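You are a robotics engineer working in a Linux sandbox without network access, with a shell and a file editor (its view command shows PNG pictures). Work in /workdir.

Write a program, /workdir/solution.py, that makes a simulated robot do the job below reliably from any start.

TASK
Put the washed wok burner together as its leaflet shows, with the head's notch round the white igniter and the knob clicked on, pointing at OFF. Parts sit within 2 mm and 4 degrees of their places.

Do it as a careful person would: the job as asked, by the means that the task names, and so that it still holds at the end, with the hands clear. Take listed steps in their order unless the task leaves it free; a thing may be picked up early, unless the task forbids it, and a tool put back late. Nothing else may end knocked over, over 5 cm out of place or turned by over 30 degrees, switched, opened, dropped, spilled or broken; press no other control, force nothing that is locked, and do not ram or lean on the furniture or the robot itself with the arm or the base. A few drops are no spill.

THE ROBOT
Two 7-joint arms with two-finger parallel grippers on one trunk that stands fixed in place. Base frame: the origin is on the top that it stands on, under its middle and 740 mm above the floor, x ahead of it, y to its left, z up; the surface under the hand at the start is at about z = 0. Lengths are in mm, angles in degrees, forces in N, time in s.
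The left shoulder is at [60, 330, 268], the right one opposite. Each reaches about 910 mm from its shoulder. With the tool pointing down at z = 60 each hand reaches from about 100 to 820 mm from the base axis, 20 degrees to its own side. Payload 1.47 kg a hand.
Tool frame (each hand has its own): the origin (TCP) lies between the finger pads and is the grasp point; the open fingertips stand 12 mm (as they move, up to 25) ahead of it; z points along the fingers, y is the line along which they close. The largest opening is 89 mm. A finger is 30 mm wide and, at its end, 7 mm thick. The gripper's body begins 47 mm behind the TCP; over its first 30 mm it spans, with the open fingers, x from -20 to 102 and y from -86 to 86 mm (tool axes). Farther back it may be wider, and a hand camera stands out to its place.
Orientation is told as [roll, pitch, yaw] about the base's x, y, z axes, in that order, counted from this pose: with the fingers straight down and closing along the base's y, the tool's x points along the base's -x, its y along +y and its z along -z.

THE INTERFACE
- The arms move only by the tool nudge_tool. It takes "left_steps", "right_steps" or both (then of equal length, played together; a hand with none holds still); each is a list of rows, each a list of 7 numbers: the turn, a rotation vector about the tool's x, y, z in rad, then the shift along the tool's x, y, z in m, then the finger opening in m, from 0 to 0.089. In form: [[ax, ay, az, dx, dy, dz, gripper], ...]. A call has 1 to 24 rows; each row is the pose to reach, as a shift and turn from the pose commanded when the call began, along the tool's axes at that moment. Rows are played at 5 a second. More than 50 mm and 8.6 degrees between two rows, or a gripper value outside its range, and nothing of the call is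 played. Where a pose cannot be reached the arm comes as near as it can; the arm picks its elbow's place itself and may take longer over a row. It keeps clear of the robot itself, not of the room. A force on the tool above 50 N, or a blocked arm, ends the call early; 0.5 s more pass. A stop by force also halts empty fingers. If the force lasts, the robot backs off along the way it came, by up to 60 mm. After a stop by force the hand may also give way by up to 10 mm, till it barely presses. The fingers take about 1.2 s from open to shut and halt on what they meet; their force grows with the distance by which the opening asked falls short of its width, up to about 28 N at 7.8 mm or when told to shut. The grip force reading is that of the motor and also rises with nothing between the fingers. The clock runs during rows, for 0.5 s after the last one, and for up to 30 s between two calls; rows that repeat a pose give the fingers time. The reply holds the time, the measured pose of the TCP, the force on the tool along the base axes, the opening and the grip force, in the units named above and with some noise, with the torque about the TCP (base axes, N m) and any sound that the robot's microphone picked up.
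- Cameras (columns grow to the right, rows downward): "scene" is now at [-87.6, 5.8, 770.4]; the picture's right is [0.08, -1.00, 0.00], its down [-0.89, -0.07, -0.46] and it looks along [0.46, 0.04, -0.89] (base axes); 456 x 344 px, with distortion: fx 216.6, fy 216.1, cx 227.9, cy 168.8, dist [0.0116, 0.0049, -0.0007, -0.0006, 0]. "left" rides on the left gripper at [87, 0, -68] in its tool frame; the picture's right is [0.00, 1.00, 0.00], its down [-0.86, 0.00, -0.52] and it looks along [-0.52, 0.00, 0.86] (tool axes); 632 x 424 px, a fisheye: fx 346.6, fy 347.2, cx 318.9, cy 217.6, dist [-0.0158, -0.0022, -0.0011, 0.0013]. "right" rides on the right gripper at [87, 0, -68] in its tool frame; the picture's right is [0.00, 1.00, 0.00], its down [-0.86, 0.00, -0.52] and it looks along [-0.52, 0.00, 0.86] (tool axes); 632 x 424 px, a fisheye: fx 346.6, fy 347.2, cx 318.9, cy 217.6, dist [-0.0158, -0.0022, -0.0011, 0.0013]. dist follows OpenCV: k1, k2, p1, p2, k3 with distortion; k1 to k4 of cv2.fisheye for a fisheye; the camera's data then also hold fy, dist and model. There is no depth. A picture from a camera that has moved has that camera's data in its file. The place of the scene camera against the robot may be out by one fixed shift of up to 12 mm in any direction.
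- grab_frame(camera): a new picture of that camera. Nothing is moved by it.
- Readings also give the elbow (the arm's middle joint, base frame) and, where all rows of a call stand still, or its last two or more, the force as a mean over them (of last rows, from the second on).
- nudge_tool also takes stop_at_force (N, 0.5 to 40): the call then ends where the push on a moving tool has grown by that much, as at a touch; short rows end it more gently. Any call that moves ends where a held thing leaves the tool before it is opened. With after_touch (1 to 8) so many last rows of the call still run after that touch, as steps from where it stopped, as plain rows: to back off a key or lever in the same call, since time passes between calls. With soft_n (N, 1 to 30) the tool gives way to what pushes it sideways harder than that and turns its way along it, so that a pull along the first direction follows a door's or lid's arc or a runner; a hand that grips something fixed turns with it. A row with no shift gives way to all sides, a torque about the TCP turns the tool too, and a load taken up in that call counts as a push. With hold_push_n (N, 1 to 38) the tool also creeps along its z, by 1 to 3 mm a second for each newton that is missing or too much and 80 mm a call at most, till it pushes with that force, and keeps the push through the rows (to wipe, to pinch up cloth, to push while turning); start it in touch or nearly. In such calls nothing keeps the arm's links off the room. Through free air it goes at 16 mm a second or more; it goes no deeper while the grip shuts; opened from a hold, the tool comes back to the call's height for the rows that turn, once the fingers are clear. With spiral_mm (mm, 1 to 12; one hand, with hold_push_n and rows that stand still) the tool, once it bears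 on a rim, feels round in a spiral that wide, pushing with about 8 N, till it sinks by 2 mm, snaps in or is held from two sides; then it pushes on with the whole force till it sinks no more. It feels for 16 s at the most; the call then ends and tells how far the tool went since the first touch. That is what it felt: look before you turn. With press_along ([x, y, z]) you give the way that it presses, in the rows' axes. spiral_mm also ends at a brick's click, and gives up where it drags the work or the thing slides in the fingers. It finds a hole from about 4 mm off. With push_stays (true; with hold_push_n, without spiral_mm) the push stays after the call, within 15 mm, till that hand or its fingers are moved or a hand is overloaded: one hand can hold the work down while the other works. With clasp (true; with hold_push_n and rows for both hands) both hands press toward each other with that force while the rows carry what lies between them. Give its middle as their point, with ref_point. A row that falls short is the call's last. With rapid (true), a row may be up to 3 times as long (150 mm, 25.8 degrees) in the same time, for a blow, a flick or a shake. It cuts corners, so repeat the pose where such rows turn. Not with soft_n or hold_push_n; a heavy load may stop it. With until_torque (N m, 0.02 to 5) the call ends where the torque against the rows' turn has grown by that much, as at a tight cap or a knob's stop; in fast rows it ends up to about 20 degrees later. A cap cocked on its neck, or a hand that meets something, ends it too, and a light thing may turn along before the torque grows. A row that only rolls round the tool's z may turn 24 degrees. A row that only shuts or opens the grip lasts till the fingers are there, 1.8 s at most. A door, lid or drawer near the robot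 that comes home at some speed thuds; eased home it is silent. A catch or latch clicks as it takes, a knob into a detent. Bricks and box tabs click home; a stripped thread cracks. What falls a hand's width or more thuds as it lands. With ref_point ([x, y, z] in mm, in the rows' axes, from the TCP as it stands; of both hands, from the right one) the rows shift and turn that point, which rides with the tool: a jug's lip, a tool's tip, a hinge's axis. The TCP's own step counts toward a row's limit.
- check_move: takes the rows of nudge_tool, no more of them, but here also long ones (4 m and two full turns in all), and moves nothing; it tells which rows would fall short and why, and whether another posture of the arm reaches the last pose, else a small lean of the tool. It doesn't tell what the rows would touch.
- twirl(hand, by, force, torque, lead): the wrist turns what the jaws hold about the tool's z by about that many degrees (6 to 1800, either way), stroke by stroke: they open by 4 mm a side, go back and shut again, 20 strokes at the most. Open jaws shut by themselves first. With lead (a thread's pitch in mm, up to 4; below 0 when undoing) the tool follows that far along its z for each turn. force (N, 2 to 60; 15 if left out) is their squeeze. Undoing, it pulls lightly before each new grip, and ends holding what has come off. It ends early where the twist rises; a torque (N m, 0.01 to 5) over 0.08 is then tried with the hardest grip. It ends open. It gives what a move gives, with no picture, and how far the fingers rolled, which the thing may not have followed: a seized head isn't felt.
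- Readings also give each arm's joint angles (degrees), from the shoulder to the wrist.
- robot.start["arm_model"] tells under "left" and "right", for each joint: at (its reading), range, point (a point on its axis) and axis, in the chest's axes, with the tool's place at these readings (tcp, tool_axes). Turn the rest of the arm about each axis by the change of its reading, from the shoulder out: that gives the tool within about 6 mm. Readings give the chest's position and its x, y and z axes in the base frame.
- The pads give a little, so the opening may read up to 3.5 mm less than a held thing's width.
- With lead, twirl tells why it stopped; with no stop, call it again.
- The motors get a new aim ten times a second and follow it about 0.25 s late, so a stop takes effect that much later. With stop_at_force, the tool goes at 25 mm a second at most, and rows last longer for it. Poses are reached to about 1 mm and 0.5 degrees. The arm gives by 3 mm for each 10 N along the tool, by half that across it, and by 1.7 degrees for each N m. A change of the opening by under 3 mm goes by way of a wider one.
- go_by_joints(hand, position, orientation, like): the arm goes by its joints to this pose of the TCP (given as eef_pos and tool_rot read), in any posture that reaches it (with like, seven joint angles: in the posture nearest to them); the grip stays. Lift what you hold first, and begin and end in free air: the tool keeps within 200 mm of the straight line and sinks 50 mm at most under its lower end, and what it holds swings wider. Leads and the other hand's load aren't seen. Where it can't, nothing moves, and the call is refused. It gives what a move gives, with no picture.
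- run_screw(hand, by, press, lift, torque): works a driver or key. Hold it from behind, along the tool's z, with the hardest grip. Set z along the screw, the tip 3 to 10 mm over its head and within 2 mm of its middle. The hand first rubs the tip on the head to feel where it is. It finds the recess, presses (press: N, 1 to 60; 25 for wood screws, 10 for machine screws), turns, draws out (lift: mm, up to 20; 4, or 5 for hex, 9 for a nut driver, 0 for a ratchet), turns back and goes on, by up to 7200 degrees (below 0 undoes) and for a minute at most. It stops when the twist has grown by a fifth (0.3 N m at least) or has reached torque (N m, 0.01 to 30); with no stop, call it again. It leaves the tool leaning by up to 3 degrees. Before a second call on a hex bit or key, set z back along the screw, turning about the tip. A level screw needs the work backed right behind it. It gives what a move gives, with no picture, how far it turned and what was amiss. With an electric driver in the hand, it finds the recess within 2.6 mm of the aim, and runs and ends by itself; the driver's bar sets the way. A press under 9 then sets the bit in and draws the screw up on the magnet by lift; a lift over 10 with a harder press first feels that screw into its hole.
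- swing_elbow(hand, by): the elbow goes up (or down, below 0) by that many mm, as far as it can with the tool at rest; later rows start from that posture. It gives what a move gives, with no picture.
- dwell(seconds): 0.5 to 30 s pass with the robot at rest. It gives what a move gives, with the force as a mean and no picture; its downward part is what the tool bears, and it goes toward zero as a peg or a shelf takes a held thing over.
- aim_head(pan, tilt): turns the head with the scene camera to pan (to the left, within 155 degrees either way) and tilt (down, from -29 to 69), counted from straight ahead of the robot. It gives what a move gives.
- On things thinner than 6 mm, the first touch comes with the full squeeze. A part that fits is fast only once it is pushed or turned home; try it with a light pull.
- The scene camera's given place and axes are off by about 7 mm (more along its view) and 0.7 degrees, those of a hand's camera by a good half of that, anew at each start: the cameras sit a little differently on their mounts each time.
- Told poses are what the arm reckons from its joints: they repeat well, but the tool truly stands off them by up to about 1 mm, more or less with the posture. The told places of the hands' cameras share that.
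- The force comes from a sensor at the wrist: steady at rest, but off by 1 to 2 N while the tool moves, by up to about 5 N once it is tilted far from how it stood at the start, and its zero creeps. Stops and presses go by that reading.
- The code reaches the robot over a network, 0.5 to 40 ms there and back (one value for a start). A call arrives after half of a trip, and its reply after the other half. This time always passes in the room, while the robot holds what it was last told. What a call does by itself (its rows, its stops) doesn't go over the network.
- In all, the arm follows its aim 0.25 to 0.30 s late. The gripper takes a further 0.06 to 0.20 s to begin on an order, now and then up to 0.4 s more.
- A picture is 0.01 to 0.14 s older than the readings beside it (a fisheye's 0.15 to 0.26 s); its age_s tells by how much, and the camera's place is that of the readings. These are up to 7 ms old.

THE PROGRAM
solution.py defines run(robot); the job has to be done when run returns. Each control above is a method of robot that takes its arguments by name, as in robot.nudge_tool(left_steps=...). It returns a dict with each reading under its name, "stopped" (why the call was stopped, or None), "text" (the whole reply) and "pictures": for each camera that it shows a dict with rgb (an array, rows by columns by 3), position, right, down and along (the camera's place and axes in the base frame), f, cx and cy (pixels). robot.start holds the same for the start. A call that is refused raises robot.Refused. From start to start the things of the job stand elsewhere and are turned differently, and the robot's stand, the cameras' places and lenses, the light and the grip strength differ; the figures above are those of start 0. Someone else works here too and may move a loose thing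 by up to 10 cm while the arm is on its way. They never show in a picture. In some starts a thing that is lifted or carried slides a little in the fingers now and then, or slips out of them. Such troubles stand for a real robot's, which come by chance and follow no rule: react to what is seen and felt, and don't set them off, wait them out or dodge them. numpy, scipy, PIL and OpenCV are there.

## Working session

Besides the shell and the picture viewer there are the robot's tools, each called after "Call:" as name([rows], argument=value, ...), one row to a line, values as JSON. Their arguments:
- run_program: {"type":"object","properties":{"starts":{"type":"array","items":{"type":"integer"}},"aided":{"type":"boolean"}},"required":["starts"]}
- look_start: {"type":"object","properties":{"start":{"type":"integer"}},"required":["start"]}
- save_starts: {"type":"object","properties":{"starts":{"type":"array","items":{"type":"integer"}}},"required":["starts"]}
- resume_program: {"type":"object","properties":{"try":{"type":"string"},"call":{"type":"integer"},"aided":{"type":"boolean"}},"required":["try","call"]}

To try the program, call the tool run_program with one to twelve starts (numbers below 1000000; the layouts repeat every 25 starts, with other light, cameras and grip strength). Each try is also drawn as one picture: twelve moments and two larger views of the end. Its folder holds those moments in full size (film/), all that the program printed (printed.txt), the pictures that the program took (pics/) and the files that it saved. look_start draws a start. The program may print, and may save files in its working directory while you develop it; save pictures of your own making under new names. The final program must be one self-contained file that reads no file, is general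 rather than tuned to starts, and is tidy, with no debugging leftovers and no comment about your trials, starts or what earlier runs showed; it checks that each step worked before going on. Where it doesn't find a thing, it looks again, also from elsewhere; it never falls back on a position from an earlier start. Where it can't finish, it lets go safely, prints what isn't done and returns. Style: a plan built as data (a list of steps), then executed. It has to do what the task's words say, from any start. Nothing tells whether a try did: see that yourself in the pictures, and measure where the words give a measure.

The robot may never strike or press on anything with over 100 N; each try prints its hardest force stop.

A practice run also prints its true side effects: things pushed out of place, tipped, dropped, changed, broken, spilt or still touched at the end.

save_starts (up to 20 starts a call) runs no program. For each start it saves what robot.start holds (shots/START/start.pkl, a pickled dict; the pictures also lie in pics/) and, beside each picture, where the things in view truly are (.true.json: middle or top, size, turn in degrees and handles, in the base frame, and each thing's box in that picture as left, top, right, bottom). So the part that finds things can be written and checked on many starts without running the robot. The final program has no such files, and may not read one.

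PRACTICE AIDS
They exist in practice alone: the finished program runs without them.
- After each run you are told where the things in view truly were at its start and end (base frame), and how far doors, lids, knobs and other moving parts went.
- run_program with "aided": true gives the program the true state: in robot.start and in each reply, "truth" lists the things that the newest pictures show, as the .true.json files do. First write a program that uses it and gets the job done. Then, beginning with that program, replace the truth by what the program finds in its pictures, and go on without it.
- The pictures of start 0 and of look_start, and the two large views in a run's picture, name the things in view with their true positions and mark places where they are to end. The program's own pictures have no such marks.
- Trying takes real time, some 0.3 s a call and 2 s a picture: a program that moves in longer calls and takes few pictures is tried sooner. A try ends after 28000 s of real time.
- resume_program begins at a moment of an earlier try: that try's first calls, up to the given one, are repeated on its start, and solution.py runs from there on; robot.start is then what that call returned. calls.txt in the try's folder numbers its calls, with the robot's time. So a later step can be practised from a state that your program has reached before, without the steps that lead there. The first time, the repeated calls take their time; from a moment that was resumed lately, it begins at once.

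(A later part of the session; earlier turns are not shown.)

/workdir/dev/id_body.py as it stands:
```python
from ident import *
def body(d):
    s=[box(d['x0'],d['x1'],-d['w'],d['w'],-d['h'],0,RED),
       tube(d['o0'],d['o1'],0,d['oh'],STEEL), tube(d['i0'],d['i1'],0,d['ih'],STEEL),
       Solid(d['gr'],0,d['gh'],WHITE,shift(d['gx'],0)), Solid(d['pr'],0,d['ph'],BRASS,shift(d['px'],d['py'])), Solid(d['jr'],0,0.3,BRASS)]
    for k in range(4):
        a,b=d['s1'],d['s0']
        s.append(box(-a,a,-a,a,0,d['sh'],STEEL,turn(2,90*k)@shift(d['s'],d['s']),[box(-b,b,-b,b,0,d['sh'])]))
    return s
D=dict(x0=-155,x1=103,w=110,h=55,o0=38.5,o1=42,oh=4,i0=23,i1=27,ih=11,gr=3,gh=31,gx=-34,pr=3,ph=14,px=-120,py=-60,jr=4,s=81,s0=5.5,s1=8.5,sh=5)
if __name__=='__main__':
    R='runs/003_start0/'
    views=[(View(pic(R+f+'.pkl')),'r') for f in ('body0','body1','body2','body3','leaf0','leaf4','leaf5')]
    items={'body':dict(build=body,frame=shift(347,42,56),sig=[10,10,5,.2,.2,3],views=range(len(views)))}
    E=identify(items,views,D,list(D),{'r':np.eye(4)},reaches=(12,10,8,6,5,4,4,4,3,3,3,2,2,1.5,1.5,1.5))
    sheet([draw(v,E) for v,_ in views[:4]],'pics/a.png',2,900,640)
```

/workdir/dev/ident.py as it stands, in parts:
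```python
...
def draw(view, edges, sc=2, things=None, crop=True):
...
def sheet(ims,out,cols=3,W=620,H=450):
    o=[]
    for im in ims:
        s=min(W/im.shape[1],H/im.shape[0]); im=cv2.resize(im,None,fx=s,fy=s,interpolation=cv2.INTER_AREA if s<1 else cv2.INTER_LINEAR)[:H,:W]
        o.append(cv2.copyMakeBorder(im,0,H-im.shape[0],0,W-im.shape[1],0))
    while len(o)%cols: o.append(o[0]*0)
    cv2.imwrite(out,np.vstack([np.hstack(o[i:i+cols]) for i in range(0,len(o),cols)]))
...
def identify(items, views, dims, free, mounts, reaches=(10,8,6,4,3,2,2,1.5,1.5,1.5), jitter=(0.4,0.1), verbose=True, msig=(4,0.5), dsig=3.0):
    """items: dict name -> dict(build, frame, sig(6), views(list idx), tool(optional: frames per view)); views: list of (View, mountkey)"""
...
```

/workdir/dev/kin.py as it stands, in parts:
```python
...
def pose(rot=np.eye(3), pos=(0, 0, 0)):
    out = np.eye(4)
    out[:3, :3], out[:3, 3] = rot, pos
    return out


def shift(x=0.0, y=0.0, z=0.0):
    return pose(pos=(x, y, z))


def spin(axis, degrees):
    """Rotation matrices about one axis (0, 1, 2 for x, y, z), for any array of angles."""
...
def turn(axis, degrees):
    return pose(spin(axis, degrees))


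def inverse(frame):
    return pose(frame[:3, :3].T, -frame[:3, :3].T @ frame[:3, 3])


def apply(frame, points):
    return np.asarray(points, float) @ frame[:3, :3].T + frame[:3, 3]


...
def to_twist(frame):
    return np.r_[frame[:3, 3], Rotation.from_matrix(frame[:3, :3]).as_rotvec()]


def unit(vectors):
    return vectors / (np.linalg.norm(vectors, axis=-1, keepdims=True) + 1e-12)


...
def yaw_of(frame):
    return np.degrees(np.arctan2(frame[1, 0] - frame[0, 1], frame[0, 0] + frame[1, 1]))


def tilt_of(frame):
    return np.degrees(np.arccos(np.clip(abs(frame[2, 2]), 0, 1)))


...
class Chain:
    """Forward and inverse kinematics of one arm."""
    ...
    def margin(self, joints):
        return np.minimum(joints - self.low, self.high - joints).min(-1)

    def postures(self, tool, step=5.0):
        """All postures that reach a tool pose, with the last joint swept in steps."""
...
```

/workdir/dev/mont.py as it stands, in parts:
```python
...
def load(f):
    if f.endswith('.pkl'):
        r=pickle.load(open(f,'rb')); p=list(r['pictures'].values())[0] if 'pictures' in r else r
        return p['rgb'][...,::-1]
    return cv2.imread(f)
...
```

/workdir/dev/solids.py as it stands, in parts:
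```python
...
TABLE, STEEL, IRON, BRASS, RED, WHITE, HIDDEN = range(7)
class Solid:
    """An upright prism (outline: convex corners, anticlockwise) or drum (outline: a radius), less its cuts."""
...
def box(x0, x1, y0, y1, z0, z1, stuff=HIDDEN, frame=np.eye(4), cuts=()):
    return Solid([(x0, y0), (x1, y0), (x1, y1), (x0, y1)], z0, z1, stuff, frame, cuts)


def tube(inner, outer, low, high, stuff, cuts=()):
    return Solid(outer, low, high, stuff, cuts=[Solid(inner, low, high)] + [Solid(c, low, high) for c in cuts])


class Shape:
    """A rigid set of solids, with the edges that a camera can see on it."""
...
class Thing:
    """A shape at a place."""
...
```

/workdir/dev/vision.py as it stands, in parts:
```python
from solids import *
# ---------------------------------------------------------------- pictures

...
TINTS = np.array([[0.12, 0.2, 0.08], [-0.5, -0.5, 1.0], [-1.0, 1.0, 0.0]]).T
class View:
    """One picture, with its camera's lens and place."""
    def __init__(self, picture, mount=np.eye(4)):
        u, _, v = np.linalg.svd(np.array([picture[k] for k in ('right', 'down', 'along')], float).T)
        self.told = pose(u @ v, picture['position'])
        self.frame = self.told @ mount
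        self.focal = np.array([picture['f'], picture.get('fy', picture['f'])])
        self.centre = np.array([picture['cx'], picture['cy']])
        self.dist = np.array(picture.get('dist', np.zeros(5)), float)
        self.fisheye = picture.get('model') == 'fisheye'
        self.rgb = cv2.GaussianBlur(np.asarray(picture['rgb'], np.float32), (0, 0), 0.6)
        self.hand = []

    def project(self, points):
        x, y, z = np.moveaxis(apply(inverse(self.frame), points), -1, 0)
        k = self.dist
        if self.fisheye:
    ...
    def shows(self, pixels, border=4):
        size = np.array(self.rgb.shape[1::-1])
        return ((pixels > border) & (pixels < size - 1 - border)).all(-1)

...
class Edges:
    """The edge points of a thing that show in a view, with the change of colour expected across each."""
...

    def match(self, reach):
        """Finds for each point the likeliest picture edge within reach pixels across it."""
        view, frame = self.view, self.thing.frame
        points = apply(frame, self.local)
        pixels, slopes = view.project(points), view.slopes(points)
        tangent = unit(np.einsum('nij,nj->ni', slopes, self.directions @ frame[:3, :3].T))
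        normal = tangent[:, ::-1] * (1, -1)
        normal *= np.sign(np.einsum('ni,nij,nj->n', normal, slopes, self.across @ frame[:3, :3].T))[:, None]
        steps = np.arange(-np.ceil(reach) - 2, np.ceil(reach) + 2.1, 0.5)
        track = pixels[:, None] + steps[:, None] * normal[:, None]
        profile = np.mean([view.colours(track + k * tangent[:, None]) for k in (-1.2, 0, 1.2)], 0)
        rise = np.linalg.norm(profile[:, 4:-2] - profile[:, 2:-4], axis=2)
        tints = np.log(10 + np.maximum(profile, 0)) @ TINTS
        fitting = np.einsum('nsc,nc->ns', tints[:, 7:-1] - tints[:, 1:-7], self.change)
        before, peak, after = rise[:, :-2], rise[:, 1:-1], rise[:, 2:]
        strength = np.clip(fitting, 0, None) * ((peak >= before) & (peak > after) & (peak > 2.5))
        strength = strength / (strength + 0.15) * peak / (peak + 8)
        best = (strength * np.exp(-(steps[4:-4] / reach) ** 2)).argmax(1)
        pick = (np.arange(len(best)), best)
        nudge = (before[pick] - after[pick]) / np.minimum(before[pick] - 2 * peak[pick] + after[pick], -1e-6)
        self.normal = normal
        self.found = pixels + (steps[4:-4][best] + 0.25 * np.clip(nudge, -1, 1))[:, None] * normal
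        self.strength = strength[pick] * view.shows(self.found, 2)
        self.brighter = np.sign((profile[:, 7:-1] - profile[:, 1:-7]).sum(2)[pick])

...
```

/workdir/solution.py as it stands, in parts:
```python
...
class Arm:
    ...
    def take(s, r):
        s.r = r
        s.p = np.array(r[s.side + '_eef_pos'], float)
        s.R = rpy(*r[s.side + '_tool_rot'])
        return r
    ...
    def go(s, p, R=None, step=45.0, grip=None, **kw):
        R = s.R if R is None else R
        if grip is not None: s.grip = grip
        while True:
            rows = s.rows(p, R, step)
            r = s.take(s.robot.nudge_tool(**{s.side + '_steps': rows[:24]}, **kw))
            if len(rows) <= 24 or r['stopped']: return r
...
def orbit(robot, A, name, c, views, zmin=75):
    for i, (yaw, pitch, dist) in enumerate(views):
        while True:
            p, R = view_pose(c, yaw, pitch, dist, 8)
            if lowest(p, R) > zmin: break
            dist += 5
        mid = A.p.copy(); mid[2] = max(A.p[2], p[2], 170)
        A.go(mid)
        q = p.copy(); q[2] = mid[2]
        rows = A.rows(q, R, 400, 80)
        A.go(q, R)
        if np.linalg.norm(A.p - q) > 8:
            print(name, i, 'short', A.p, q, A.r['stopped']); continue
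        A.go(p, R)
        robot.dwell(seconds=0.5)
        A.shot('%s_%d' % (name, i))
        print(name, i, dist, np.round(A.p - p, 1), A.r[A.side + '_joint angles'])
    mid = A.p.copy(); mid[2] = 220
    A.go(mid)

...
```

View /workdir/pics/a.png

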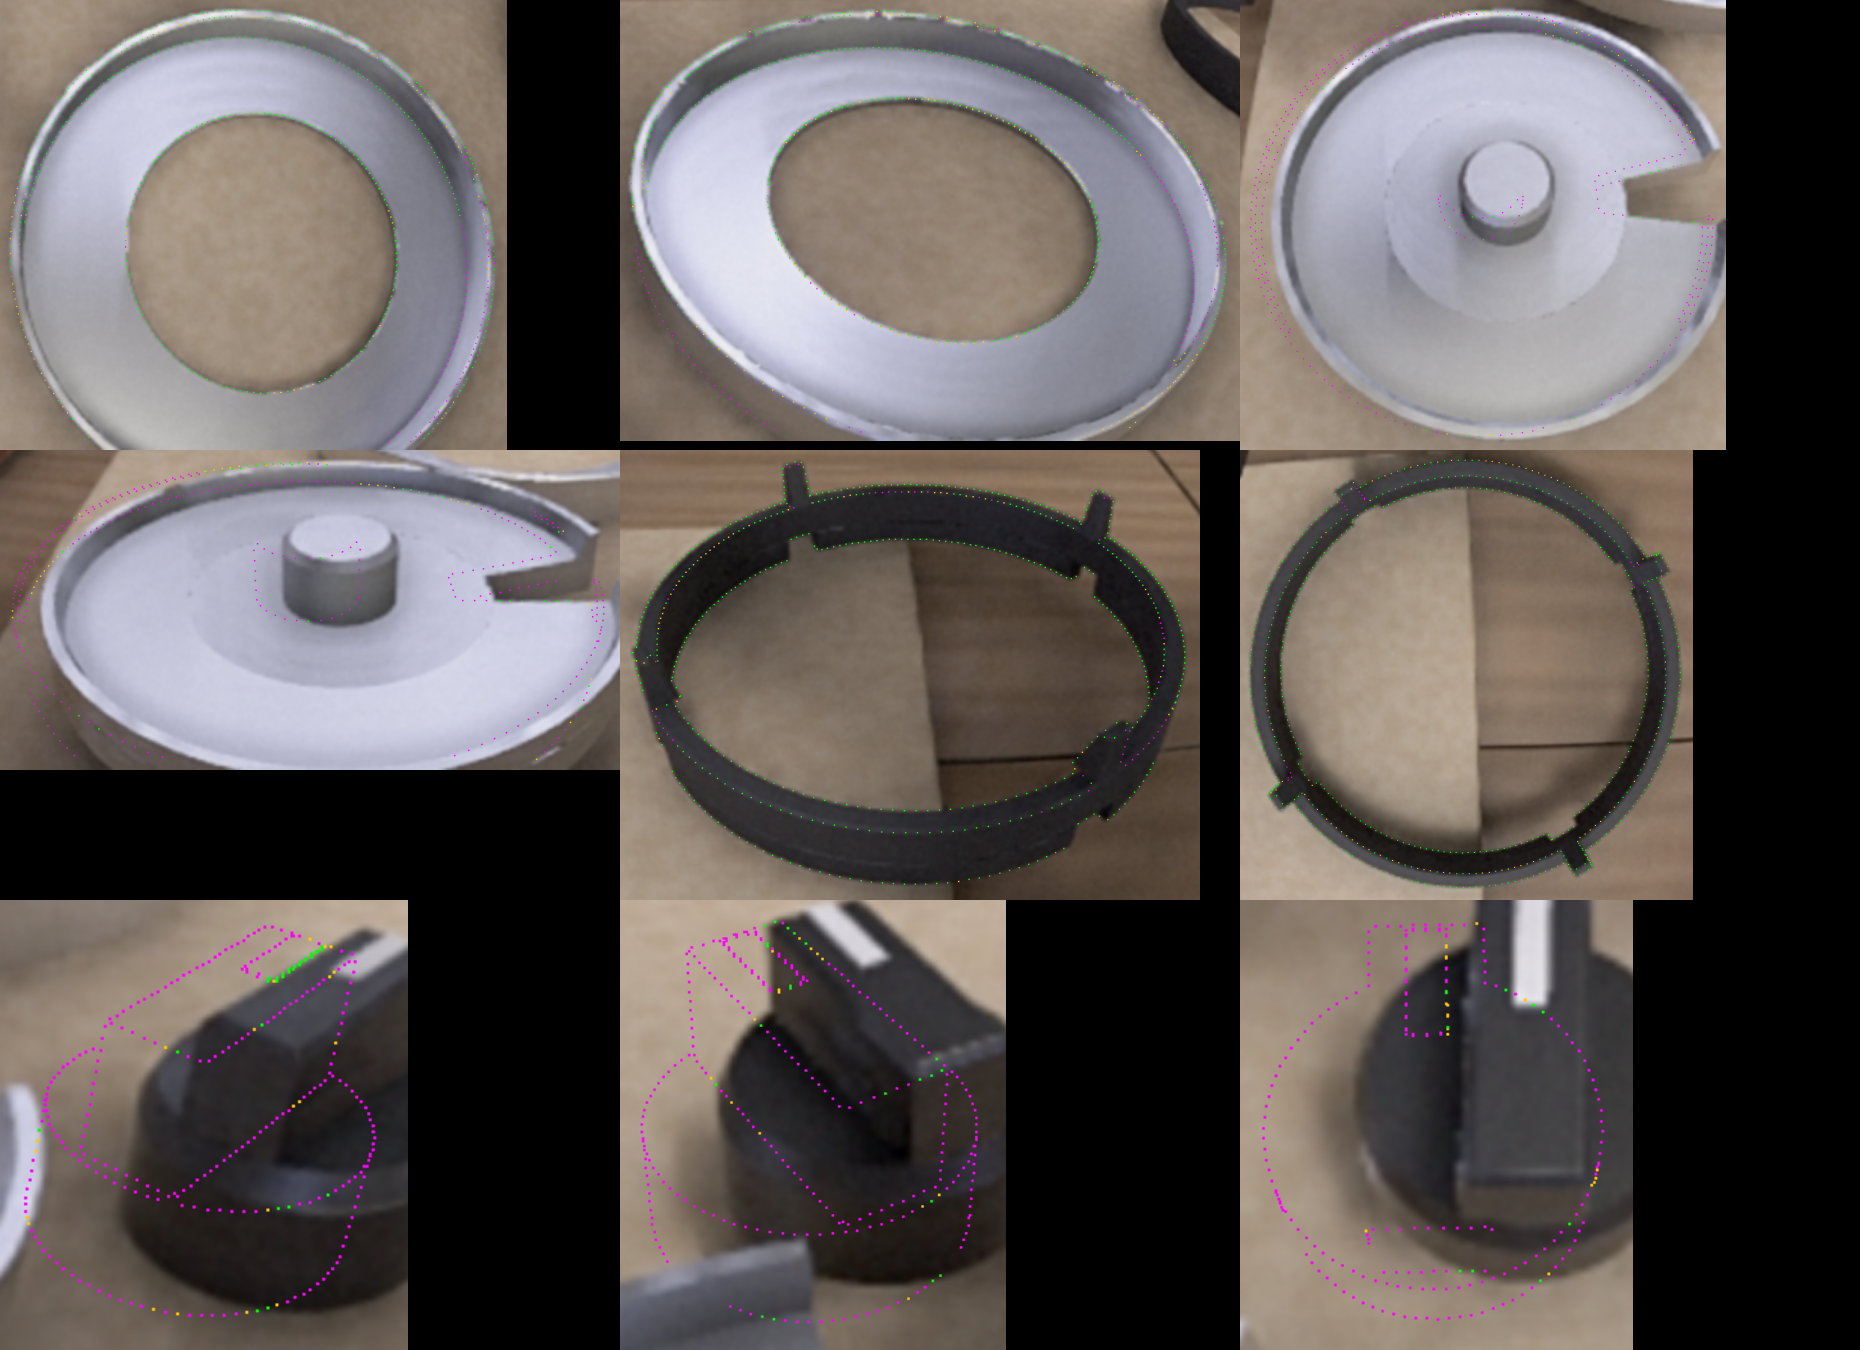

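```bash
cd /workdir; cat > dev/motion.py <<'E'
from vision import *
# ---------------------------------------------------------------- moving

OPEN = 89.0
CAMERA = pose(np.array([[0, 1, 0], [-0.8563, 0, -0.5165], [-0.5165, 0, 0.8563]]).T, (87, 0, -68))


class Trouble(Exception):
    """A step did not work out."""


def finger_reach(width):
    """How far the fingertips stand ahead of the TCP at this opening."""
    return np.sqrt(55.0 ** 2 - (width / 2 - 9) ** 2) - 30.0


def hand_balls(width):
    """Balls that enclose the gripper, in the tool frame: x, y, z, radius."""
    tip, half = finger_reach(width), width / 2
    fingers = [(x, side * (half + r), tip - back, r) for side in (-1, 1) for x in (-11.5, 0, 11.5)
               for back, r in ((3.5, 3.5), (11, 4), (21, 5), (33, 6))]
    knuckles = [(0, side * (half + out), tip - back, 17) for side in (-1, 1) for out, back in ((15, 52), (26, 66))]
    palm = [(0, y, z, 40) for y in (-25, 25) for z in (-88, -125)] + [(82, 0, -72, 26), (50, 0, -84, 30)]
    return np.array(fingers + knuckles + palm, float)


def hand_shape(width):
    """What the fingers hide from the hand's camera."""
    tip, half = finger_reach(width), width / 2
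    return Shape([box(-x, x, half - inner, half + outer, tip - back, tip - front, HIDDEN, turn(2, angle))
                  for angle in (0, 180) for x, inner, outer, back, front in ((16.5, 1.5, 10, 40, -1.5), (20, 1.5, 42, 90, 36))])


class Room:
    """What the arms have to keep clear of."""

    def __init__(self):
        self.left_wall, self.back_wall = 520.0, 720.0
        self.fixed, self.loose = [], {}

    def gap(self, points, skip=()):
        out = np.minimum.reduce([points[..., 2], self.left_wall - points[..., 1], self.back_wall - points[..., 0]])
        for thing in self.fixed:
            out = np.minimum(out, thing.gap(points))
        for name, thing in self.loose.items():
            near = np.linalg.norm(points - thing.frame[:3, 3], axis=-1) < 230
            if name not in skip and near.any():
                out[near] = np.minimum(out[near], thing.gap(points[near]))
        return out


def gap_to_rod(points, a, b, radius):
    a, way = np.asarray(a, float), np.subtract(b, a)
    share = np.clip((points - a) @ way / (way @ way), 0, 1)
    return np.linalg.norm(points - a - share[..., None] * way, axis=-1) - radius


class Hand:
    """One arm with its gripper and camera."""

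    def __init__(self, rig, side):
        self.rig, self.side = rig, side
        self.chain = Chain(side, rig.robot.start)
        self.mount = np.eye(4)
        self.order = OPEN
        self.load = np.zeros((0, 4))

    def reading(self, name):
        return np.array(self.rig.reply[f'{self.side}_{name}'], float)

    @property
    def tool(self):
        rot = Rotation.from_euler('xyz', self.reading('tool_rot'), degrees=True).as_matrix()
        return pose(rot @ TOOL_DOWN, self.reading('eef_pos'))

    @property
    def joints(self):
        return self.reading('joint angles')

    @property
    def width(self):
        return float(self.reading('grip_width'))

    @property
    def other(self):
        return self.rig.hands['left' if self.side == 'right' else 'right']

    def balls(self, joints, width=None):
        """Centres and radii of the balls round the arm, the gripper and its load."""
        frames = self.chain.frames(joints)
        own = np.r_[hand_balls(self.width if width is None else width), self.load]
        rot, pos = frames[-1]
        ends = np.einsum('nij,bj->nbi', rot, own[:, :3]) + pos[:, None]
        return np.concatenate([self.chain.balls(frames), ends], 1), np.r_[LINK_BALLS[:, 4], own[:, 3]]

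    def clearance(self, joints, width=None, links_only=False, other_arm=True):
        """For each posture, its least distance from the room, the things and the robot itself."""
        centres, radii = self.balls(joints, width)
        gaps = self.rig.room.gap(centres)
        if links_only:
            gaps[:, len(LINK_BALLS):] = np.inf
        gaps = np.minimum(gaps, gap_to_rod(centres, (10, 0, 0), (-40, 0, 700), 45) + 10)
        beyond = np.r_[LINK_BALLS[:, 0] > 3, np.ones(len(radii) - len(LINK_BALLS), bool)]
        for hand in self.rig.hands.values():
            top = hand.chain.shoulder
            column = gap_to_rod(centres, top * (1, 1, 0), top, 45) + 15
            gaps = np.minimum(gaps, np.where(beyond | (hand is not self), column, np.inf))
        if other_arm:
            places, sizes = self.other.balls(self.other.joints)
            bulky = sizes > 10
            apart = np.linalg.norm(centres[:, :, None] - places[0, bulky], axis=-1) - sizes[bulky]
            gaps = np.minimum(gaps, apart.min(-1) - 10)
        return (gaps - radii).min(1)

    def best_posture(self, tool, width=None, links_only=False, other_arm=True, need=12.0):
        """The most relaxed clear posture for a tool pose and its strain, or None and infinity."""
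        found = self.chain.postures(tool, 4.0)
        found = found[(abs(found[:, [0, 2, 4]]) < (135, 110, 100)).all(1)]
        strain = ((found[:, [2, 4]] / 45) ** 2).sum(1) + (np.maximum(0, 20 - self.chain.margin(found)) / 10) ** 2
        strain += (np.maximum(0, 22 - abs(found[:, 5])) / 10) ** 2
        found, strain = found[np.argsort(strain)[:16]], np.sort(strain)[:16]
        if not len(found):
            return None, np.inf
        clear = self.clearance(found, width, links_only, other_arm)
        strain = np.where(clear > need, strain + (np.maximum(0, 50 - clear) / 20) ** 2, np.inf)
        return (found[strain.argmin()], strain.min()) if np.isfinite(strain.min()) else (None, np.inf)

    def passable(self, a, b, need, lean):
        """Whether the straight way between two postures keeps clear and leans the tool no more than allowed."""
        share = np.linspace(0, 1, int(abs(b - a).max() / 3) + 3)[:, None]
        way = a + share * (b - a)
        if -self.chain.frames(way)[-1][0][:, 2, 2].max() < np.cos(np.radians(lean)):
            return False
        clear = self.clearance(way)
        return bool((clear >= np.minimum(need, np.interp(share[:, 0], (0, 1), clear[[0, -1]]) - 4)).all())

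    def route(self, goal):
        """Postures that lead to a goal through free air."""
        start, rng = self.joints, np.random.default_rng(self.rig.calls)
        ends = [self.chain.tool(start), self.chain.tool(goal)]
        lean = max(tilt_of(ends[0]), tilt_of(ends[1])) + (15 if len(self.load) else 35)
        if self.passable(start, goal, 25, lean):
            return [goal]
        stops = []
        for _ in range(150):
            share = rng.random()
            tool = self.chain.tool(start + share * (goal - start))
            place = (ends[0] + share * (ends[1] - ends[0]))[:3, 3] + rng.normal(0, 70, 3) + 60 * UP
            stop, _ = self.best_posture(pose(spin(2, yaw_of(tool @ pose(TOOL_DOWN))) @ TOOL_DOWN, place), need=30)
            if stop is not None:
                stops.append(stop)
        stops.sort(key=lambda q: np.linalg.norm(q - start) + np.linalg.norm(goal - q))
        first, last = [], []
        for stop in stops[:60]:
            joins = self.passable(start, stop, 25, lean), self.passable(stop, goal, 25, lean)
            if all(joins):
                return [stop, goal]
            first, last = first + [stop] * joins[0], last + [stop] * joins[1]
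        for a in first[:10]:
            for b in last[:10]:
                if self.passable(a, b, 25, lean):
                    return [a, b, goal]
        raise Trouble(f'no free way for the {self.side} arm')

    def travel(self, goal):
        """Goes to a posture through free air."""
        for stop in self.route(goal):
            start = self.joints
            legs = int(np.ceil(abs((stop - start) * (1, 1, 1, 1, 1, 1, 0.4)).max() / 50))
            for leg in range(1, legs + 1):
                joints = start + (stop - start) * leg / legs
                tool = self.chain.tool(joints)
                angles = Rotation.from_matrix(tool[:3, :3] @ TOOL_DOWN).as_euler('xyz', degrees=True)
                self.rig.call('go_by_joints', hand=self.side, position=tool[:3, 3].tolist(),
                              orientation=angles.tolist(), like=joints.tolist())
                if self.rig.reply['stopped']:
                    raise Trouble(f'the {self.side} arm stopped: {self.rig.reply["stopped"]}')

    def play(self, twists, **options):
        rows = [[*map(float, t[3:]), *map(float, t[:3] / 1000), self.order / 1000] for t in twists]
        return self.rig.call('nudge_tool', **{f'{self.side}_steps': rows}, **options)['stopped']

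    def move(self, target, step=25.0, rest=0, **options):
        """Goes straight to a tool pose; gives the reason if it was stopped."""
        twist = to_twist(inverse(self.tool) @ target)
        count = np.ceil(max(np.linalg.norm(twist[:3]) / step, np.degrees(np.linalg.norm(twist[3:])) / 5, 1))
        count = int(min(count, 24 - rest))
        return self.play([twist * min(k / count, 1) for k in range(1, count + rest + 1)], **options)

    def grip(self, width):
        self.order = float(np.clip(width, 0, OPEN))
        self.play([np.zeros(6)] * 2)

    def look(self):
        self.rig.call('dwell', seconds=0.5)
        picture = self.rig.robot.grab_frame(camera=self.side)['pictures'][self.side]
        view = View(picture, self.mount)
        view.hand = [Thing(hand_shape(self.width), self.tool)]
        return view


class Rig:
    """The robot, its latest readings and what is known of the room."""

    def __init__(self, robot):
        self.robot, self.reply, self.calls, self.room = robot, robot.start, 0, Room()
        self.hands = {side: Hand(self, side) for side in ('left', 'right')}

    def call(self, control, **arguments):
        self.calls += 1
        try:
            self.reply = getattr(self.robot, control)(**arguments)
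        except self.robot.Refused as refusal:
            raise Trouble(f'{control} was refused: {refusal}') from None
        return self.reply


def camera_at(target, yaw, slant, reach, raised=8.0):
    """The tool pose whose camera sees a target from this far, slanting by so much from straight above."""
    rot = spin(2, yaw) @ spin(1, 31 - raised - slant) @ TOOL_DOWN
    sight = spin(2, yaw) @ spin(1, -slant) @ -UP
    return pose(rot, np.asarray(target) - reach * sight - rot @ CAMERA[:3, 3])
E
cat > dev/build.py <<'E'
import sys,re
out=[]
for m in sys.argv[1:]:
    s=open('/workdir/dev/%s.py'%m).read()
    s=re.sub(r'^from (kin|solids|vision|motion|parts|finding|job|devtools) import \*\n','',s,flags=re.M)
    out.append(s.strip('\n'))
open('/workdir/solution.py','w').write('\n\n\n'.join(out)+'\n')
E
cat > dev/devtools.py <<'E'
from motion import *
import pickle, time
np.set_printoptions(precision=1, suppress=True, linewidth=170)
def snap(hand, name, cam=None):
    rig=hand.rig; rig.call('dwell', seconds=0.5)
    r=rig.robot.grab_frame(camera=hand.side)
    r['reply']={k:v for k,v in rig.reply.items() if k!='pictures'}
    pickle.dump(r, open(name+'.pkl','wb'))
    for t in r.get('truth') or []: rig.T[t['name']]=t
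    return r
def truth_room(rig):
    rig.T={t['name']:t for t in rig.robot.start['truth']}
    update_room(rig)
def update_room(rig):
    T=rig.T; b=T['wok burner body']['centre']
    rig.room.left_wall=b[1]+610
    rig.room.fixed=[Thing(Shape([Solid([(540,0),(740,0),(740,270),(640,270)],-290,290,HIDDEN,turn(0,90))]),shift(0,b[1]))]
    rig.room.loose={}
    for n,t in T.items():
        if 'leaflet' in n: continue
        sx,sy,_=np.array(t['size'])/2; z=t['foot_top_z'][1]
        s=box(-sx,sx,-sy,sy,0,z if 'body' not in n else 60) if ('board' in n or 'body' in n or 'grate' in n) else Solid(sx,0,z)
        rig.room.loose[n]=Thing(Shape([s]+([Solid(42,0,88)] if 'body' in n else [])),shift(*t['centre'][:2])@turn(2,t['yaw']))
def orbit(hand,name,c,views,need=15):
    for i,(yaw,slant,reach) in enumerate(views):
        for extra in (0,15,30,50,80):
            tool=camera_at(c,yaw,slant,reach+extra); q,s=hand.best_posture(tool,need=need)
            if q is not None: break
        if q is None: print(name,i,'no posture'); continue
        t0=hand.rig.reply['time_s']; n0=hand.rig.calls
        try: hand.travel(q)
        except Trouble as e: print(name,i,e); continue
        print(name,i,extra,'legs',hand.rig.calls-n0,'t %.1f'%(hand.rig.reply['time_s']-t0),hand.joints-q,to_twist(inverse(tool)@hand.tool)*[1,1,1,57,57,57])
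        snap(hand,'%s_%s_%d'%(name,hand.side[0],i))
def park(hand):
    s=1 if hand.side=='left' else -1
    for y in (400,350,300,250):
        q,_=hand.best_posture(pose(spin(2,180)@TOOL_DOWN,(300,s*y,380)),need=30)
        if q is not None: return hand.travel(q)
E
cat > dev/x3.py <<'E'
from devtools import *
def run(robot):
    rig=Rig(robot); truth_room(rig); L,R=rig.hands['left'],rig.hands['right']
    c=lambda n: np.array(rig.T[n]['centre'],float)
    b=c('wok burner body')+(0,0,12)
    park(L); print(rig.reply['text'])
    orbit(R,'body',b,[(0,10,230),(90,25,190),(180,10,200),(-90,25,190),(135,45,170),(-135,45,170),(-45,50,170)])
    orbit(R,'spindle',b+(-105,-60,5),[(180,20,130),(90,40,130),(-90,40,130),(135,60,140)])
    orbit(R,'head',c('burner head'),[(180,10,150),(90,45,150),(-90,45,150),(135,60,170)])
    orbit(R,'knob',c('gas knob'),[(180,10,130),(90,45,130),(-90,45,130),(135,60,140)])
    park(R)
    orbit(L,'body',b,[(0,10,230),(90,25,190),(180,10,200),(-90,25,190),(135,45,170),(-135,45,170)])
    orbit(L,'grate',c('square iron grate'),[(180,10,230),(90,40,230),(-90,20,230),(135,45,230),(45,55,230)])
    orbit(L,'ring',c('large brass flame ring'),[(180,10,150),(90,45,150),(-90,40,150),(135,60,170)])
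    orbit(L,'crown',c('small brass flame crown'),[(180,20,130),(90,45,130),(-90,45,130)])
    orbit(L,'cap',c('small black burner cap'),[(180,20,130),(90,45,130),(-90,45,130)])
    orbit(L,'cover',c('black ring cover'),[(180,10,150),(135,45,150),(-135,45,150)])
    tool=pose(spin(2,180)@TOOL_DOWN,(400,rig.room.left_wall-125,200)); q,_=L.best_posture(tool); L.travel(q)
    print('wall',L.joints,L.move(shift(0,110)@tool,step=5,stop_at_force=4),L.tool[:3,3],L.joints,L.reading('ft_force'),L.clearance(L.joints))
    L.move(tool); print(L.joints)
    for d in (0.3,0.3,0.3,-0.3,-0.3,-0.3,1,-1,2,-2):
        t0=L.tool; L.play([np.array([d,0,0,0,0,0])]); a=L.tool; rig.call('dwell',seconds=0.5)
        print(d,np.round(to_twist(inverse(t0)@a)*[1,1,1,57,57,57],2).tolist(),np.round(to_twist(inverse(t0)@L.tool)*[1,1,1,57,57,57],2).tolist(),L.joints)
E
python3 dev/build.py kin solids vision motion devtools x3
```

```text
(no output)
```

Call:
run_program(starts=[17], aided=true)

```text
start 17: the program ran to its end; ended at 192 s after 166 calls; force stops 0; side effects: none; picture: runs/005_start17/film.png
truly, at the start (base frame, mm): wok burner body middle [299.0, 30.0, 44.0], turned -90.0 degrees; drip pan middle [405.0, -211.0, 17.0], turned -90.0 degrees; burner head middle [223.0, -230.0, 26.0], turned 10.0 degrees; large brass flame ring middle [329.0, 368.0, 16.0], turned 40.0 degrees; black ring cover middle [181.0, 318.0, 11.0], turned 178.0 degrees; small brass flame crown middle [203.0, 180.0, 13.0], turned -177.0 degrees; small black burner cap middle [400.0, 203.0, 14.0], turned -137.0 degrees; square iron grate middle [526.0, 457.0, 32.0], turned -101.0 degrees; iron wok ring middle [491.0, -413.0, 24.0], turned -46.0 degrees; gas knob middle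 [288.0, -361.0, 23.0], turned 10.0 degrees; burner board middle [334.0, -298.0, 5.0], turned -90.0 degrees; grate board middle [372.0, 355.0, 5.0], turned -90.0 degrees; wok burner leaflet middle [648.0, 57.0, 133.0], turned -90.0 degrees
truly, at the end (base frame, mm): wok burner body middle [299.0, 30.0, 44.0], turned -90.0 degrees; drip pan middle [405.0, -211.0, 17.0], turned -90.0 degrees; burner head middle [265.0, -288.0, 26.0], turned 11.0 degrees; large brass flame ring middle [329.0, 368.0, 16.0], turned 40.0 degrees; black ring cover middle [181.0, 318.0, 11.0], turned 178.0 degrees; small brass flame crown middle [203.0, 180.0, 13.0], turned -177.0 degrees; small black burner cap middle [400.0, 203.0, 14.0], turned -137.0 degrees; square iron grate middle [526.0, 457.0, 32.0], turned -101.0 degrees; iron wok ring middle [491.0, -413.0, 24.0], turned -46.0 degrees; gas knob middle [288.0, -361.0, 23.0], turned 10.0 degrees; grate board middle [372.0, 355.0, 5.0], turned -90.0 degrees; burner board middle [334.0, -298.0, 5.0], turned -90.0 degrees
e 4 0 legs 2 t 5.0 [ 2.9  0.3 -2.9 -0.1 -1.9  0.5  1.4] [ 0.2  0.3 -0.3 -0.  -0.1 -0. ]
ring 0 go_by_joints was refused: it found no way there; nothing moved
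ring 1 0 legs 2 t 3.1 [-2.1 -0.4  2.4  0.2  1.6 -0.3 -1. ] [ 0.   0.9  0.1 -0.  -0.  -0.1]
ring 2 0 legs 1 t 3.1 [-1.2  0.4  1.4 -0.2  0.5  0.1  0. ] [ 0.   0.2  0.2  0.2  0.1 -0.3]
ring 3 0 legs 1 t 2.4 [-3.5  0.   3.4 -0.1 -0.1 -0.  -0.1] [ 0.3 -0.1 -0.8 -0.1  0.2  0.2]
crown 0 go_by_joints was refused: it found no way there; nothing moved
crown 1 0 legs 1 t 1.6 [ 0.3  0.1 -0.2  0.1 -0.3 -0.1 -0.1] [-0.3  0.4  0.7  0.  -0.1  0.4]
crown 2 no posture
cap 0 30 legs 2 t 3.4 [-3.3 -0.1  3.7  0.   1.2  0.  -0.7] [-0.6  0.  -0.1  0.2 -0.  -0.1]
cap 1 0 legs 2 t 3.3 [ 0.8 -0.  -0.9  0.1 -0.1 -0.2 -0.2] [ 0.  -0.2  0.5  0.1 -0.   0.3]
cap 2 0 legs 3 t 5.1 [-2.3  0.   2.4 -0.   0.   0.   0. ] [ 0.2  0.5 -0.2 -0.1  0.2  0.1]
cover 0 no posture
cover 1 go_by_joints was refused: it found no way there; nothing moved
cover 2 go_by_joints was refused: it found no way there; nothing moved
wall [-30.8 -14.    2.3 136.5   0.5  57.5 -28.7] stopped in row 12 (left hand): the force on the tool changed by as much as was asked; the commanded pose now lies on the row's line, as far along as the tool got [400.1 564.1 200.4] [-33.   -9.1  -1.4 131.6  -0.6  57.3 -33.8] [ 0.3 -0.3  0.4] [-11.4]
[-30.3 -13.8   1.4 136.2   0.6  57.7 -29.5]
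0.3 [1.0, -0.4, -0.1, 0.0, 0.0, 0.0] [0.9, -0.4, -0.0, 0.0, 0.0, 0.0] [-30.2 -13.6   1.4 136.1   0.6  57.7 -29.5]
0.3 [0.0, 0.0, 0.0, 0.0, 0.0, 0.0] [0.0, 0.0, 0.0, 0.0, 0.0, 0.0] [-30.2 -13.6   1.4 136.1   0.6  57.7 -29.5]
0.3 [0.0, 0.0, 0.0, 0.0, 0.0, 0.0] [0.0, 0.0, 0.0, 0.0, 0.0, 0.0] [-30.2 -13.6   1.4 136.1   0.6  57.7 -29.5]
-0.3 [0.0, 0.0, 0.0, 0.0, 0.0, 0.0] [0.0, 0.0, 0.0, 0.0, 0.0, 0.0] [-30.2 -13.6   1.4 136.1   0.6  57.7 -29.5]
-0.3 [0.0, 0.0, 0.0, 0.0, 0.0, 0.0] [0.0, 0.0, 0.0, 0.0, 0.0, 0.0] [-30.2 -13.6   1.4 136.1   0.6  57.7 -29.5]
-0.3 [0.0, 0.0, 0.0, 0.0, 0.0, 0.0] [0.0, 0.0, 0.0, 0.0, 0.0, 0.0] [-30.2 -13.6   1.4 136.1   0.6  57.7 -29.5]
1 [0.0, 0.0, 0.0, 0.0, 0.0, 0.0] [0.0, 0.0, 0.0, 0.0, 0.0, 0.0] [-30.2 -13.6   1.4 136.1   0.6  57.7 -29.5]
-1 [0.0, 0.0, 0.0, 0.0, 0.0, 0.0] [0.0, 0.0, 0.0, 0.0, 0.0, 0.0] [-30.2 -13.6   1.4 136.1   0.6  57.7 -29.5]
2 [1.4, -0.01, -0.3, 0.0, 0.0, 0.0] [1.3, -0.01, -0.2, 0.0, 0.0, 0.0] [-30.2 -13.4   1.5 135.8   0.6  57.6 -29.4]
-2 [-2.1, 0.01, 0.4, 0.0, 0.0, 0.0] [-1.9, 0.01, 0.2, 0.0, 0.0, 0.0] [-30.3 -13.7   1.4 136.2   0.6  57.7 -29.5]
```

```bash
cd /workdir; cat $(ls -d runs/* | tail -1)/printed.txt | head -90 | cut -c1-200 | tail -n +18 | head -32
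```

```text
chest position: [-0.0, -0.0, 267.9]
chest axes: [[1.0, 0.0, 0.0], [0.0, 1.0, 0.0], [0.0, 0.0, 1.0]]
head pan, tilt: [1.6, 59.1]
body 0 0 legs 2 t 3.1 [-0.3  0.2  0.4 -0.2 -0.2  0.3  0.2] [-0.1  0.   0.1  0.3  0.1  0.1]
body 1 0 legs 3 t 7.7 [-1.9  0.2  1.8 -0.3  0.   0.4 -0.1] [ 0.   0.1 -0.3 -0.2  0.2  0. ]
body 2 0 legs 1 t 2.1 [ 0.2  0.1 -0.1 -0.2 -0.1  0.3  0.1] [ 0.2 -0.2  0.1 -0.2 -0.  -0. ]
body 3 0 legs 1 t 2.8 [-17.1   0.4  16.8   0.1   1.3  -0.3  -1.1] [ 0.2  0.3  0.2 -0.   0.1 -0. ]
body 4 0 legs 2 t 3.6 [-7.3  1.   7.  -0.1  1.5  0.4 -1.3] [ 0.2 -0.1  0.5 -0.  -0.2 -0.1]
body 5 0 legs 2 t 2.9 [-1.   0.1  1.1  0.  -0.2 -0.1  0.3] [ 0.3 -0.1  0.3  0.  -0.   0.1]
body 6 0 legs 1 t 1.9 [-4.2 -0.2  4.4  0.2 -0.8  0.1  0.8] [ 0.1 -0.2  0.2 -0.2 -0.1  0.1]
spindle 0 0 legs 2 t 4.0 [-2.5 -0.2  2.8  0.2  1.3 -0.2 -0.7] [-0.4  0.2 -0.2  0.1  0.2  0.1]
spindle 1 0 legs 1 t 2.1 [ 0.3  0.1 -0.3  0.1 -0.1 -0.2  0.3] [-0.3  0.   0.3 -0.  -0.1  0.2]
spindle 2 0 legs 2 t 4.7 [ 4.5  0.1 -4.5  0.  -0.7 -0.1  0.5] [-0.3 -0.2  0.2  0.   0.1 -0. ]
spindle 3 0 legs 2 t 2.9 [-2.6  0.4  2.4 -0.2  0.8  0.7 -0.5] [ 0.2 -0.   0.  -0.1 -0.1  0.2]
head 0 80 legs 2 t 3.3 [-6.8  3.6  1.5  0.8  2.4 -5.4 -4.9] [ 0.3  0.2 -0.2  0.1 -0.3  0.1]
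head 1 go_by_joints was refused: it found no way there; nothing moved
head 2 0 legs 2 t 3.7 [ 0.5  0.3 -0.5 -0.  -0.4  0.1  0.3] [-0.2  0.   0.1 -0.  -0.1 -0. ]
head 3 0 legs 1 t 2.0 [ 0.1  0.1 -0.2  0.   0.1 -0.2  0. ] [ 0.6 -0.4  0.   0.2  0.   0.2]
knob 0 80 legs 2 t 3.2 [-4.1  3.8  1.   0.5  2.2 -4.5 -2.5] [-0.2  0.4  0.   0.1 -0.1  0.2]
knob 1 0 legs 2 t 3.1 [ 0.   0.2 -0.1 -0.1  0.1  0.1 -0.3] [ 0.  -0.1  0.1 -0.  -0.2 -0.1]
knob 2 0 legs 2 t 3.8 [ 0.5 -0.2 -0.7  0.  -0.5  0.   0. ] [ 0.1  0.2 -0.3 -0.2  0.1 -0.3]
knob 3 0 legs 2 t 2.9 [ 1.7  0.2 -1.6 -0.2 -0.3  0.2  0.3] [-0.3 -0.  -0.1 -0.2 -0.2 -0. ]
body 0 0 legs 2 t 3.9 [-7.4  0.   7.2 -0.2  0.4  0.1 -0.4] [ 0.2 -0.3 -0.1  0.   0.1  0. ]
body 1 0 legs 1 t 2.8 [-2.4  0.   2.4 -0.1  0.5  0.2 -0.4] [-0.3  0.6 -0.   0.  -0.2  0.1]
body 2 0 legs 1 t 2.8 [-2.5 -0.2  2.5  0.2  1.4 -0.4 -1. ] [ 0.1  0.1 -0.4 -0.2  0.  -0.1]
body 3 0 legs 1 t 2.1 [-2.   0.2  2.1 -0.3  0.3  0.2  0.1] [-0.4  0.4 -0.  -0.   0.2 -0.2]
body 4 0 legs 2 t 4.2 [-6.5  0.2  6.9 -0.3 -1.   0.2  0.9] [ 0.5  0.3 -0.4  0.  -0.2 -0. ]
body 5 0 legs 1 t 2.0 [-0.2  0.1  0.1 -0.2 -0.   0.1  0.1] [ 0.3  0.6 -0.6  0.1 -0.  -0.1]
grate 0 0 legs 2 t 4.0 [ 0.7  0.  -0.6  0.1 -0.2  0.   0.2] [-0.1  0.8  0.1  0.   0.  -0. ]
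grate 1 0 legs 1 t 2.7 [-8.4 -0.2  8.5  0.1 -0.9 -0.1  1. ] [ 0.   0.   0.6  0.1 -0.1 -0.3]
grate 2 0 legs 2 t 5.0 [ 4.5  0.  -4.5 -0.1  0.3  0.2  0.1] [-0.2  0.2 -0.1  0.1  0.1 -0.2]
grate 3 no posture
```

```bash
cd /workdir; python3 - <<'E'
s=open('dev/vision.py').read()
s=s.replace('''        self.hand = []

''','''        self.hand = []
        tints = cv2.GaussianBlur(np.log(10 + self.rgb) @ TINTS.astype(np.float32), (0, 0), 1.2)
        self.gradients = np.stack(np.gradient(tints, axis=(1, 0)), 2)

''',1)
s=s.replace('''    def match(self, reach):
        """Finds for each point the likeliest picture edge within reach pixels across it."""
        view, frame = self.view, self.thing.frame
        points = apply(frame, self.local)
        pixels, slopes = view.project(points), view.slopes(points)
        tangent = unit(np.einsum('nij,nj->ni', slopes, self.directions @ frame[:3, :3].T))
        normal = tangent[:, ::-1] * (1, -1)
        normal *= np.sign(np.einsum('ni,nij,nj->n', normal, slopes, self.across @ frame[:3, :3].T))[:, None]
''','''    def lay(self):
        """Pixels of the points, with the edges' tangents and normals in the picture."""
        frame = self.thing.frame
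        points = apply(frame, self.local)
        slopes = self.view.slopes(points)
        tangent = unit(np.einsum('nij,nj->ni', slopes, self.directions @ frame[:3, :3].T))
        normal = tangent[:, ::-1] * (1, -1)
        normal *= np.sign(np.einsum('ni,nij,nj->n', normal, slopes, self.across @ frame[:3, :3].T))[:, None]
        return self.view.project(points), tangent, normal

    def support(self, shifts):
        """How well the picture bears the edges out after each of these shifts of the thing."""
        every = slice(None, None, 1 + len(self.local) // 250)
        points, normal = apply(self.thing.frame, self.local[every]), self.lay()[2][every]
        pixels = self.view.project(points + shifts[:, None])
        seen = self.view.shows(pixels, 1)
        column, row = np.moveaxis(np.rint(pixels).astype(int) * seen[..., None], -1, 0)
        change = np.einsum('hnac,nac->hn', self.view.gradients[row, column], normal[:, :, None] * self.change[every, None])
        weight = np.where(self.outline[every], 1, 0.4)
        return (seen * change / (abs(change) + 0.03)) @ weight / weight.sum()

    def match(self, reach):
        """Finds for each point the likeliest picture edge within reach pixels across it."""
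        view = self.view
        pixels, tangent, normal = self.lay()
''')
open('dev/vision.py','w').write(s)
s=open('dev/ident.py').read()
s+='''
def load(f, mount=np.eye(4)):
    from motion import hand_shape
    r=pickle.load(open(f,'rb')); side=list(r['pictures'])[0]; v=View(r['pictures'][side],mount); v.side=side; v.reply=r['reply']; v.truth={t['name']:t for t in r.get('truth') or []}
    v.tools={}
    for s in ('left','right'):
        v.tools[s]=pose(Rotation.from_euler('xyz',v.reply[s+'_tool_rot'],degrees=True).as_matrix()@TOOL_DOWN,v.reply[s+'_eef_pos'])
    v.hand=[Thing(hand_shape(v.reply[s+'_grip_width']),v.tools[s]) for s in ('left','right')]; v.name=f.split('/')[-1][:-4]
    return v
def slide(view,thing,reach=12,step=1.0):
    e=Edges(view,thing,[thing]); g=np.arange(-reach,reach+.1,step); sh=np.stack(np.meshgrid(g,g,[0]),-1).reshape(-1,3)
    s=e.support(sh); return sh[s.argmax()],s.max()
def rough_mount(views,thing):
    A=[];b=[]
    for v in views:
        v.frame=v.told; d,s=slide(v,thing); ray=unit(thing.frame[:3,3]-v.told[:3,3]); P=np.eye(3)-np.outer(ray,ray)
        A.append(np.c_[P@-v.told[:3,:3],P]); b.append(P@d)
    A=np.vstack(A+[np.eye(6)*0.1]); b=np.concatenate(b+[np.zeros(6)]); x=np.linalg.lstsq(A,b,rcond=None)[0]
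    return shift(*x[:3]),x[3:]
'''
open('dev/ident.py','w').write(s)
E
cat > dev/id2.py <<'E'
from ident import *
from id_parts import *
import glob
def body(d):
    s=[box(d['x0'],d['x1'],-d['w'],d['w'],-d['h'],0,RED),
       tube(d['o0'],d['o1'],0,d['oh'],STEEL), tube(d['o1'],d['o2'],0,d['oh2'],STEEL), tube(d['i0'],d['i1'],0,d['ih'],STEEL),
       Solid(d['gr'],0,d['gh'],WHITE,shift(d['gx'],0)), Solid(d['pr'],0,d['ph'],BRASS,shift(d['px'],d['py'])), Solid(d['jr'],0,0.3,BRASS)]
    for k in range(4):
        a,b=d['s1'],d['s0']
        s.append(box(-a,a,-a,a,0,d['sh'],STEEL,turn(2,90*k)@shift(d['s'],d['s']),[box(-b,b,-b,b,0,d['sh'])]))
    return s
DB=dict(x0=-154,x1=102.5,w=108.5,h=54,o0=38,o1=40,o2=42,oh=6,oh2=4,i0=22.2,i1=25.6,ih=12,gr=3,gh=31.5,gx=-33,pr=3,ph=14,px=-122,py=-60,jr=4,s=80,s0=5.8,s1=8.2,sh=6)
if __name__=='__main__':
    R='runs/005_start17/'
    V=[load(f) for f in sorted(glob.glob(R+'body*pkl')+glob.glob(R+'spindle*pkl'))]
    th=Thing(Shape(body(DB)),shift(317,30,55)); M={}
    for s in ('left','right'):
        M[s],d=rough_mount([v for v in V if v.side==s and 'body' in v.name],th); print(s,M[s][:3,3],d)
    items={'body':dict(build=body,frame=shift(*d)@th.frame,sig=[10,10,5,.2,.2,3],views=range(len(V)))}
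    E=identify(items,[(v,v.side) for v in V],DB,list(DB),M,reaches=(8,6,5,4,4,3,3,2,2,1.5,1.5,1.5))
    pickle.dump(M,open(R+'mounts.pk','wb'))
    sheet([draw(V[i],E) for i in (4,10,12,13,15,16)],'pics/a.png',3)
E
time python3 dev/id2.py
```

```text
left [ 2.11950284 -0.8442011  -0.07067066] [-0.6459355   0.36791184  3.64762847]
right [ 0.7799316  -3.66587049 -2.83770866] [ 0.34250881  1.07451073 -0.23570222]
x0=-153.12(0.29), x1=102.31(0.20), w=108.11(0.20), h=49.89(0.41), o0=37.92(0.07), o1=40.10(0.08), o2=41.13(0.08), oh=7.46(0.06), oh2=3.92(0.10), i0=22.18(0.05), i1=25.52(0.05), ih=13.23(0.07), gr=2.68(0.05), gh=32.29(0.11), gx=-32.93(0.09), pr=2.63(0.06), ph=14.62(0.12), px=-122.71(0.24), py=-60.02(0.14), jr=3.61(0.06), s=79.93(0.15), s0=5.88(0.03), s1=8.04(0.03), sh=7.13(0.06) bias -0.31
mount left [ 3.92 -0.75 -6.54 -0.34 -0.56  0.37]
mount right [ 0.59 -4.31 -1.38 -0.2   0.    0.02]
body [317.4   31.09  53.64] yaw -0.5 tilt 0.1 good 0.67 n 20495
jitter [0.22 0.22 0.24 0.06 0.04 0.04]
real	0m10.110s
user	0m16.714s
sys	0m0.523s
```

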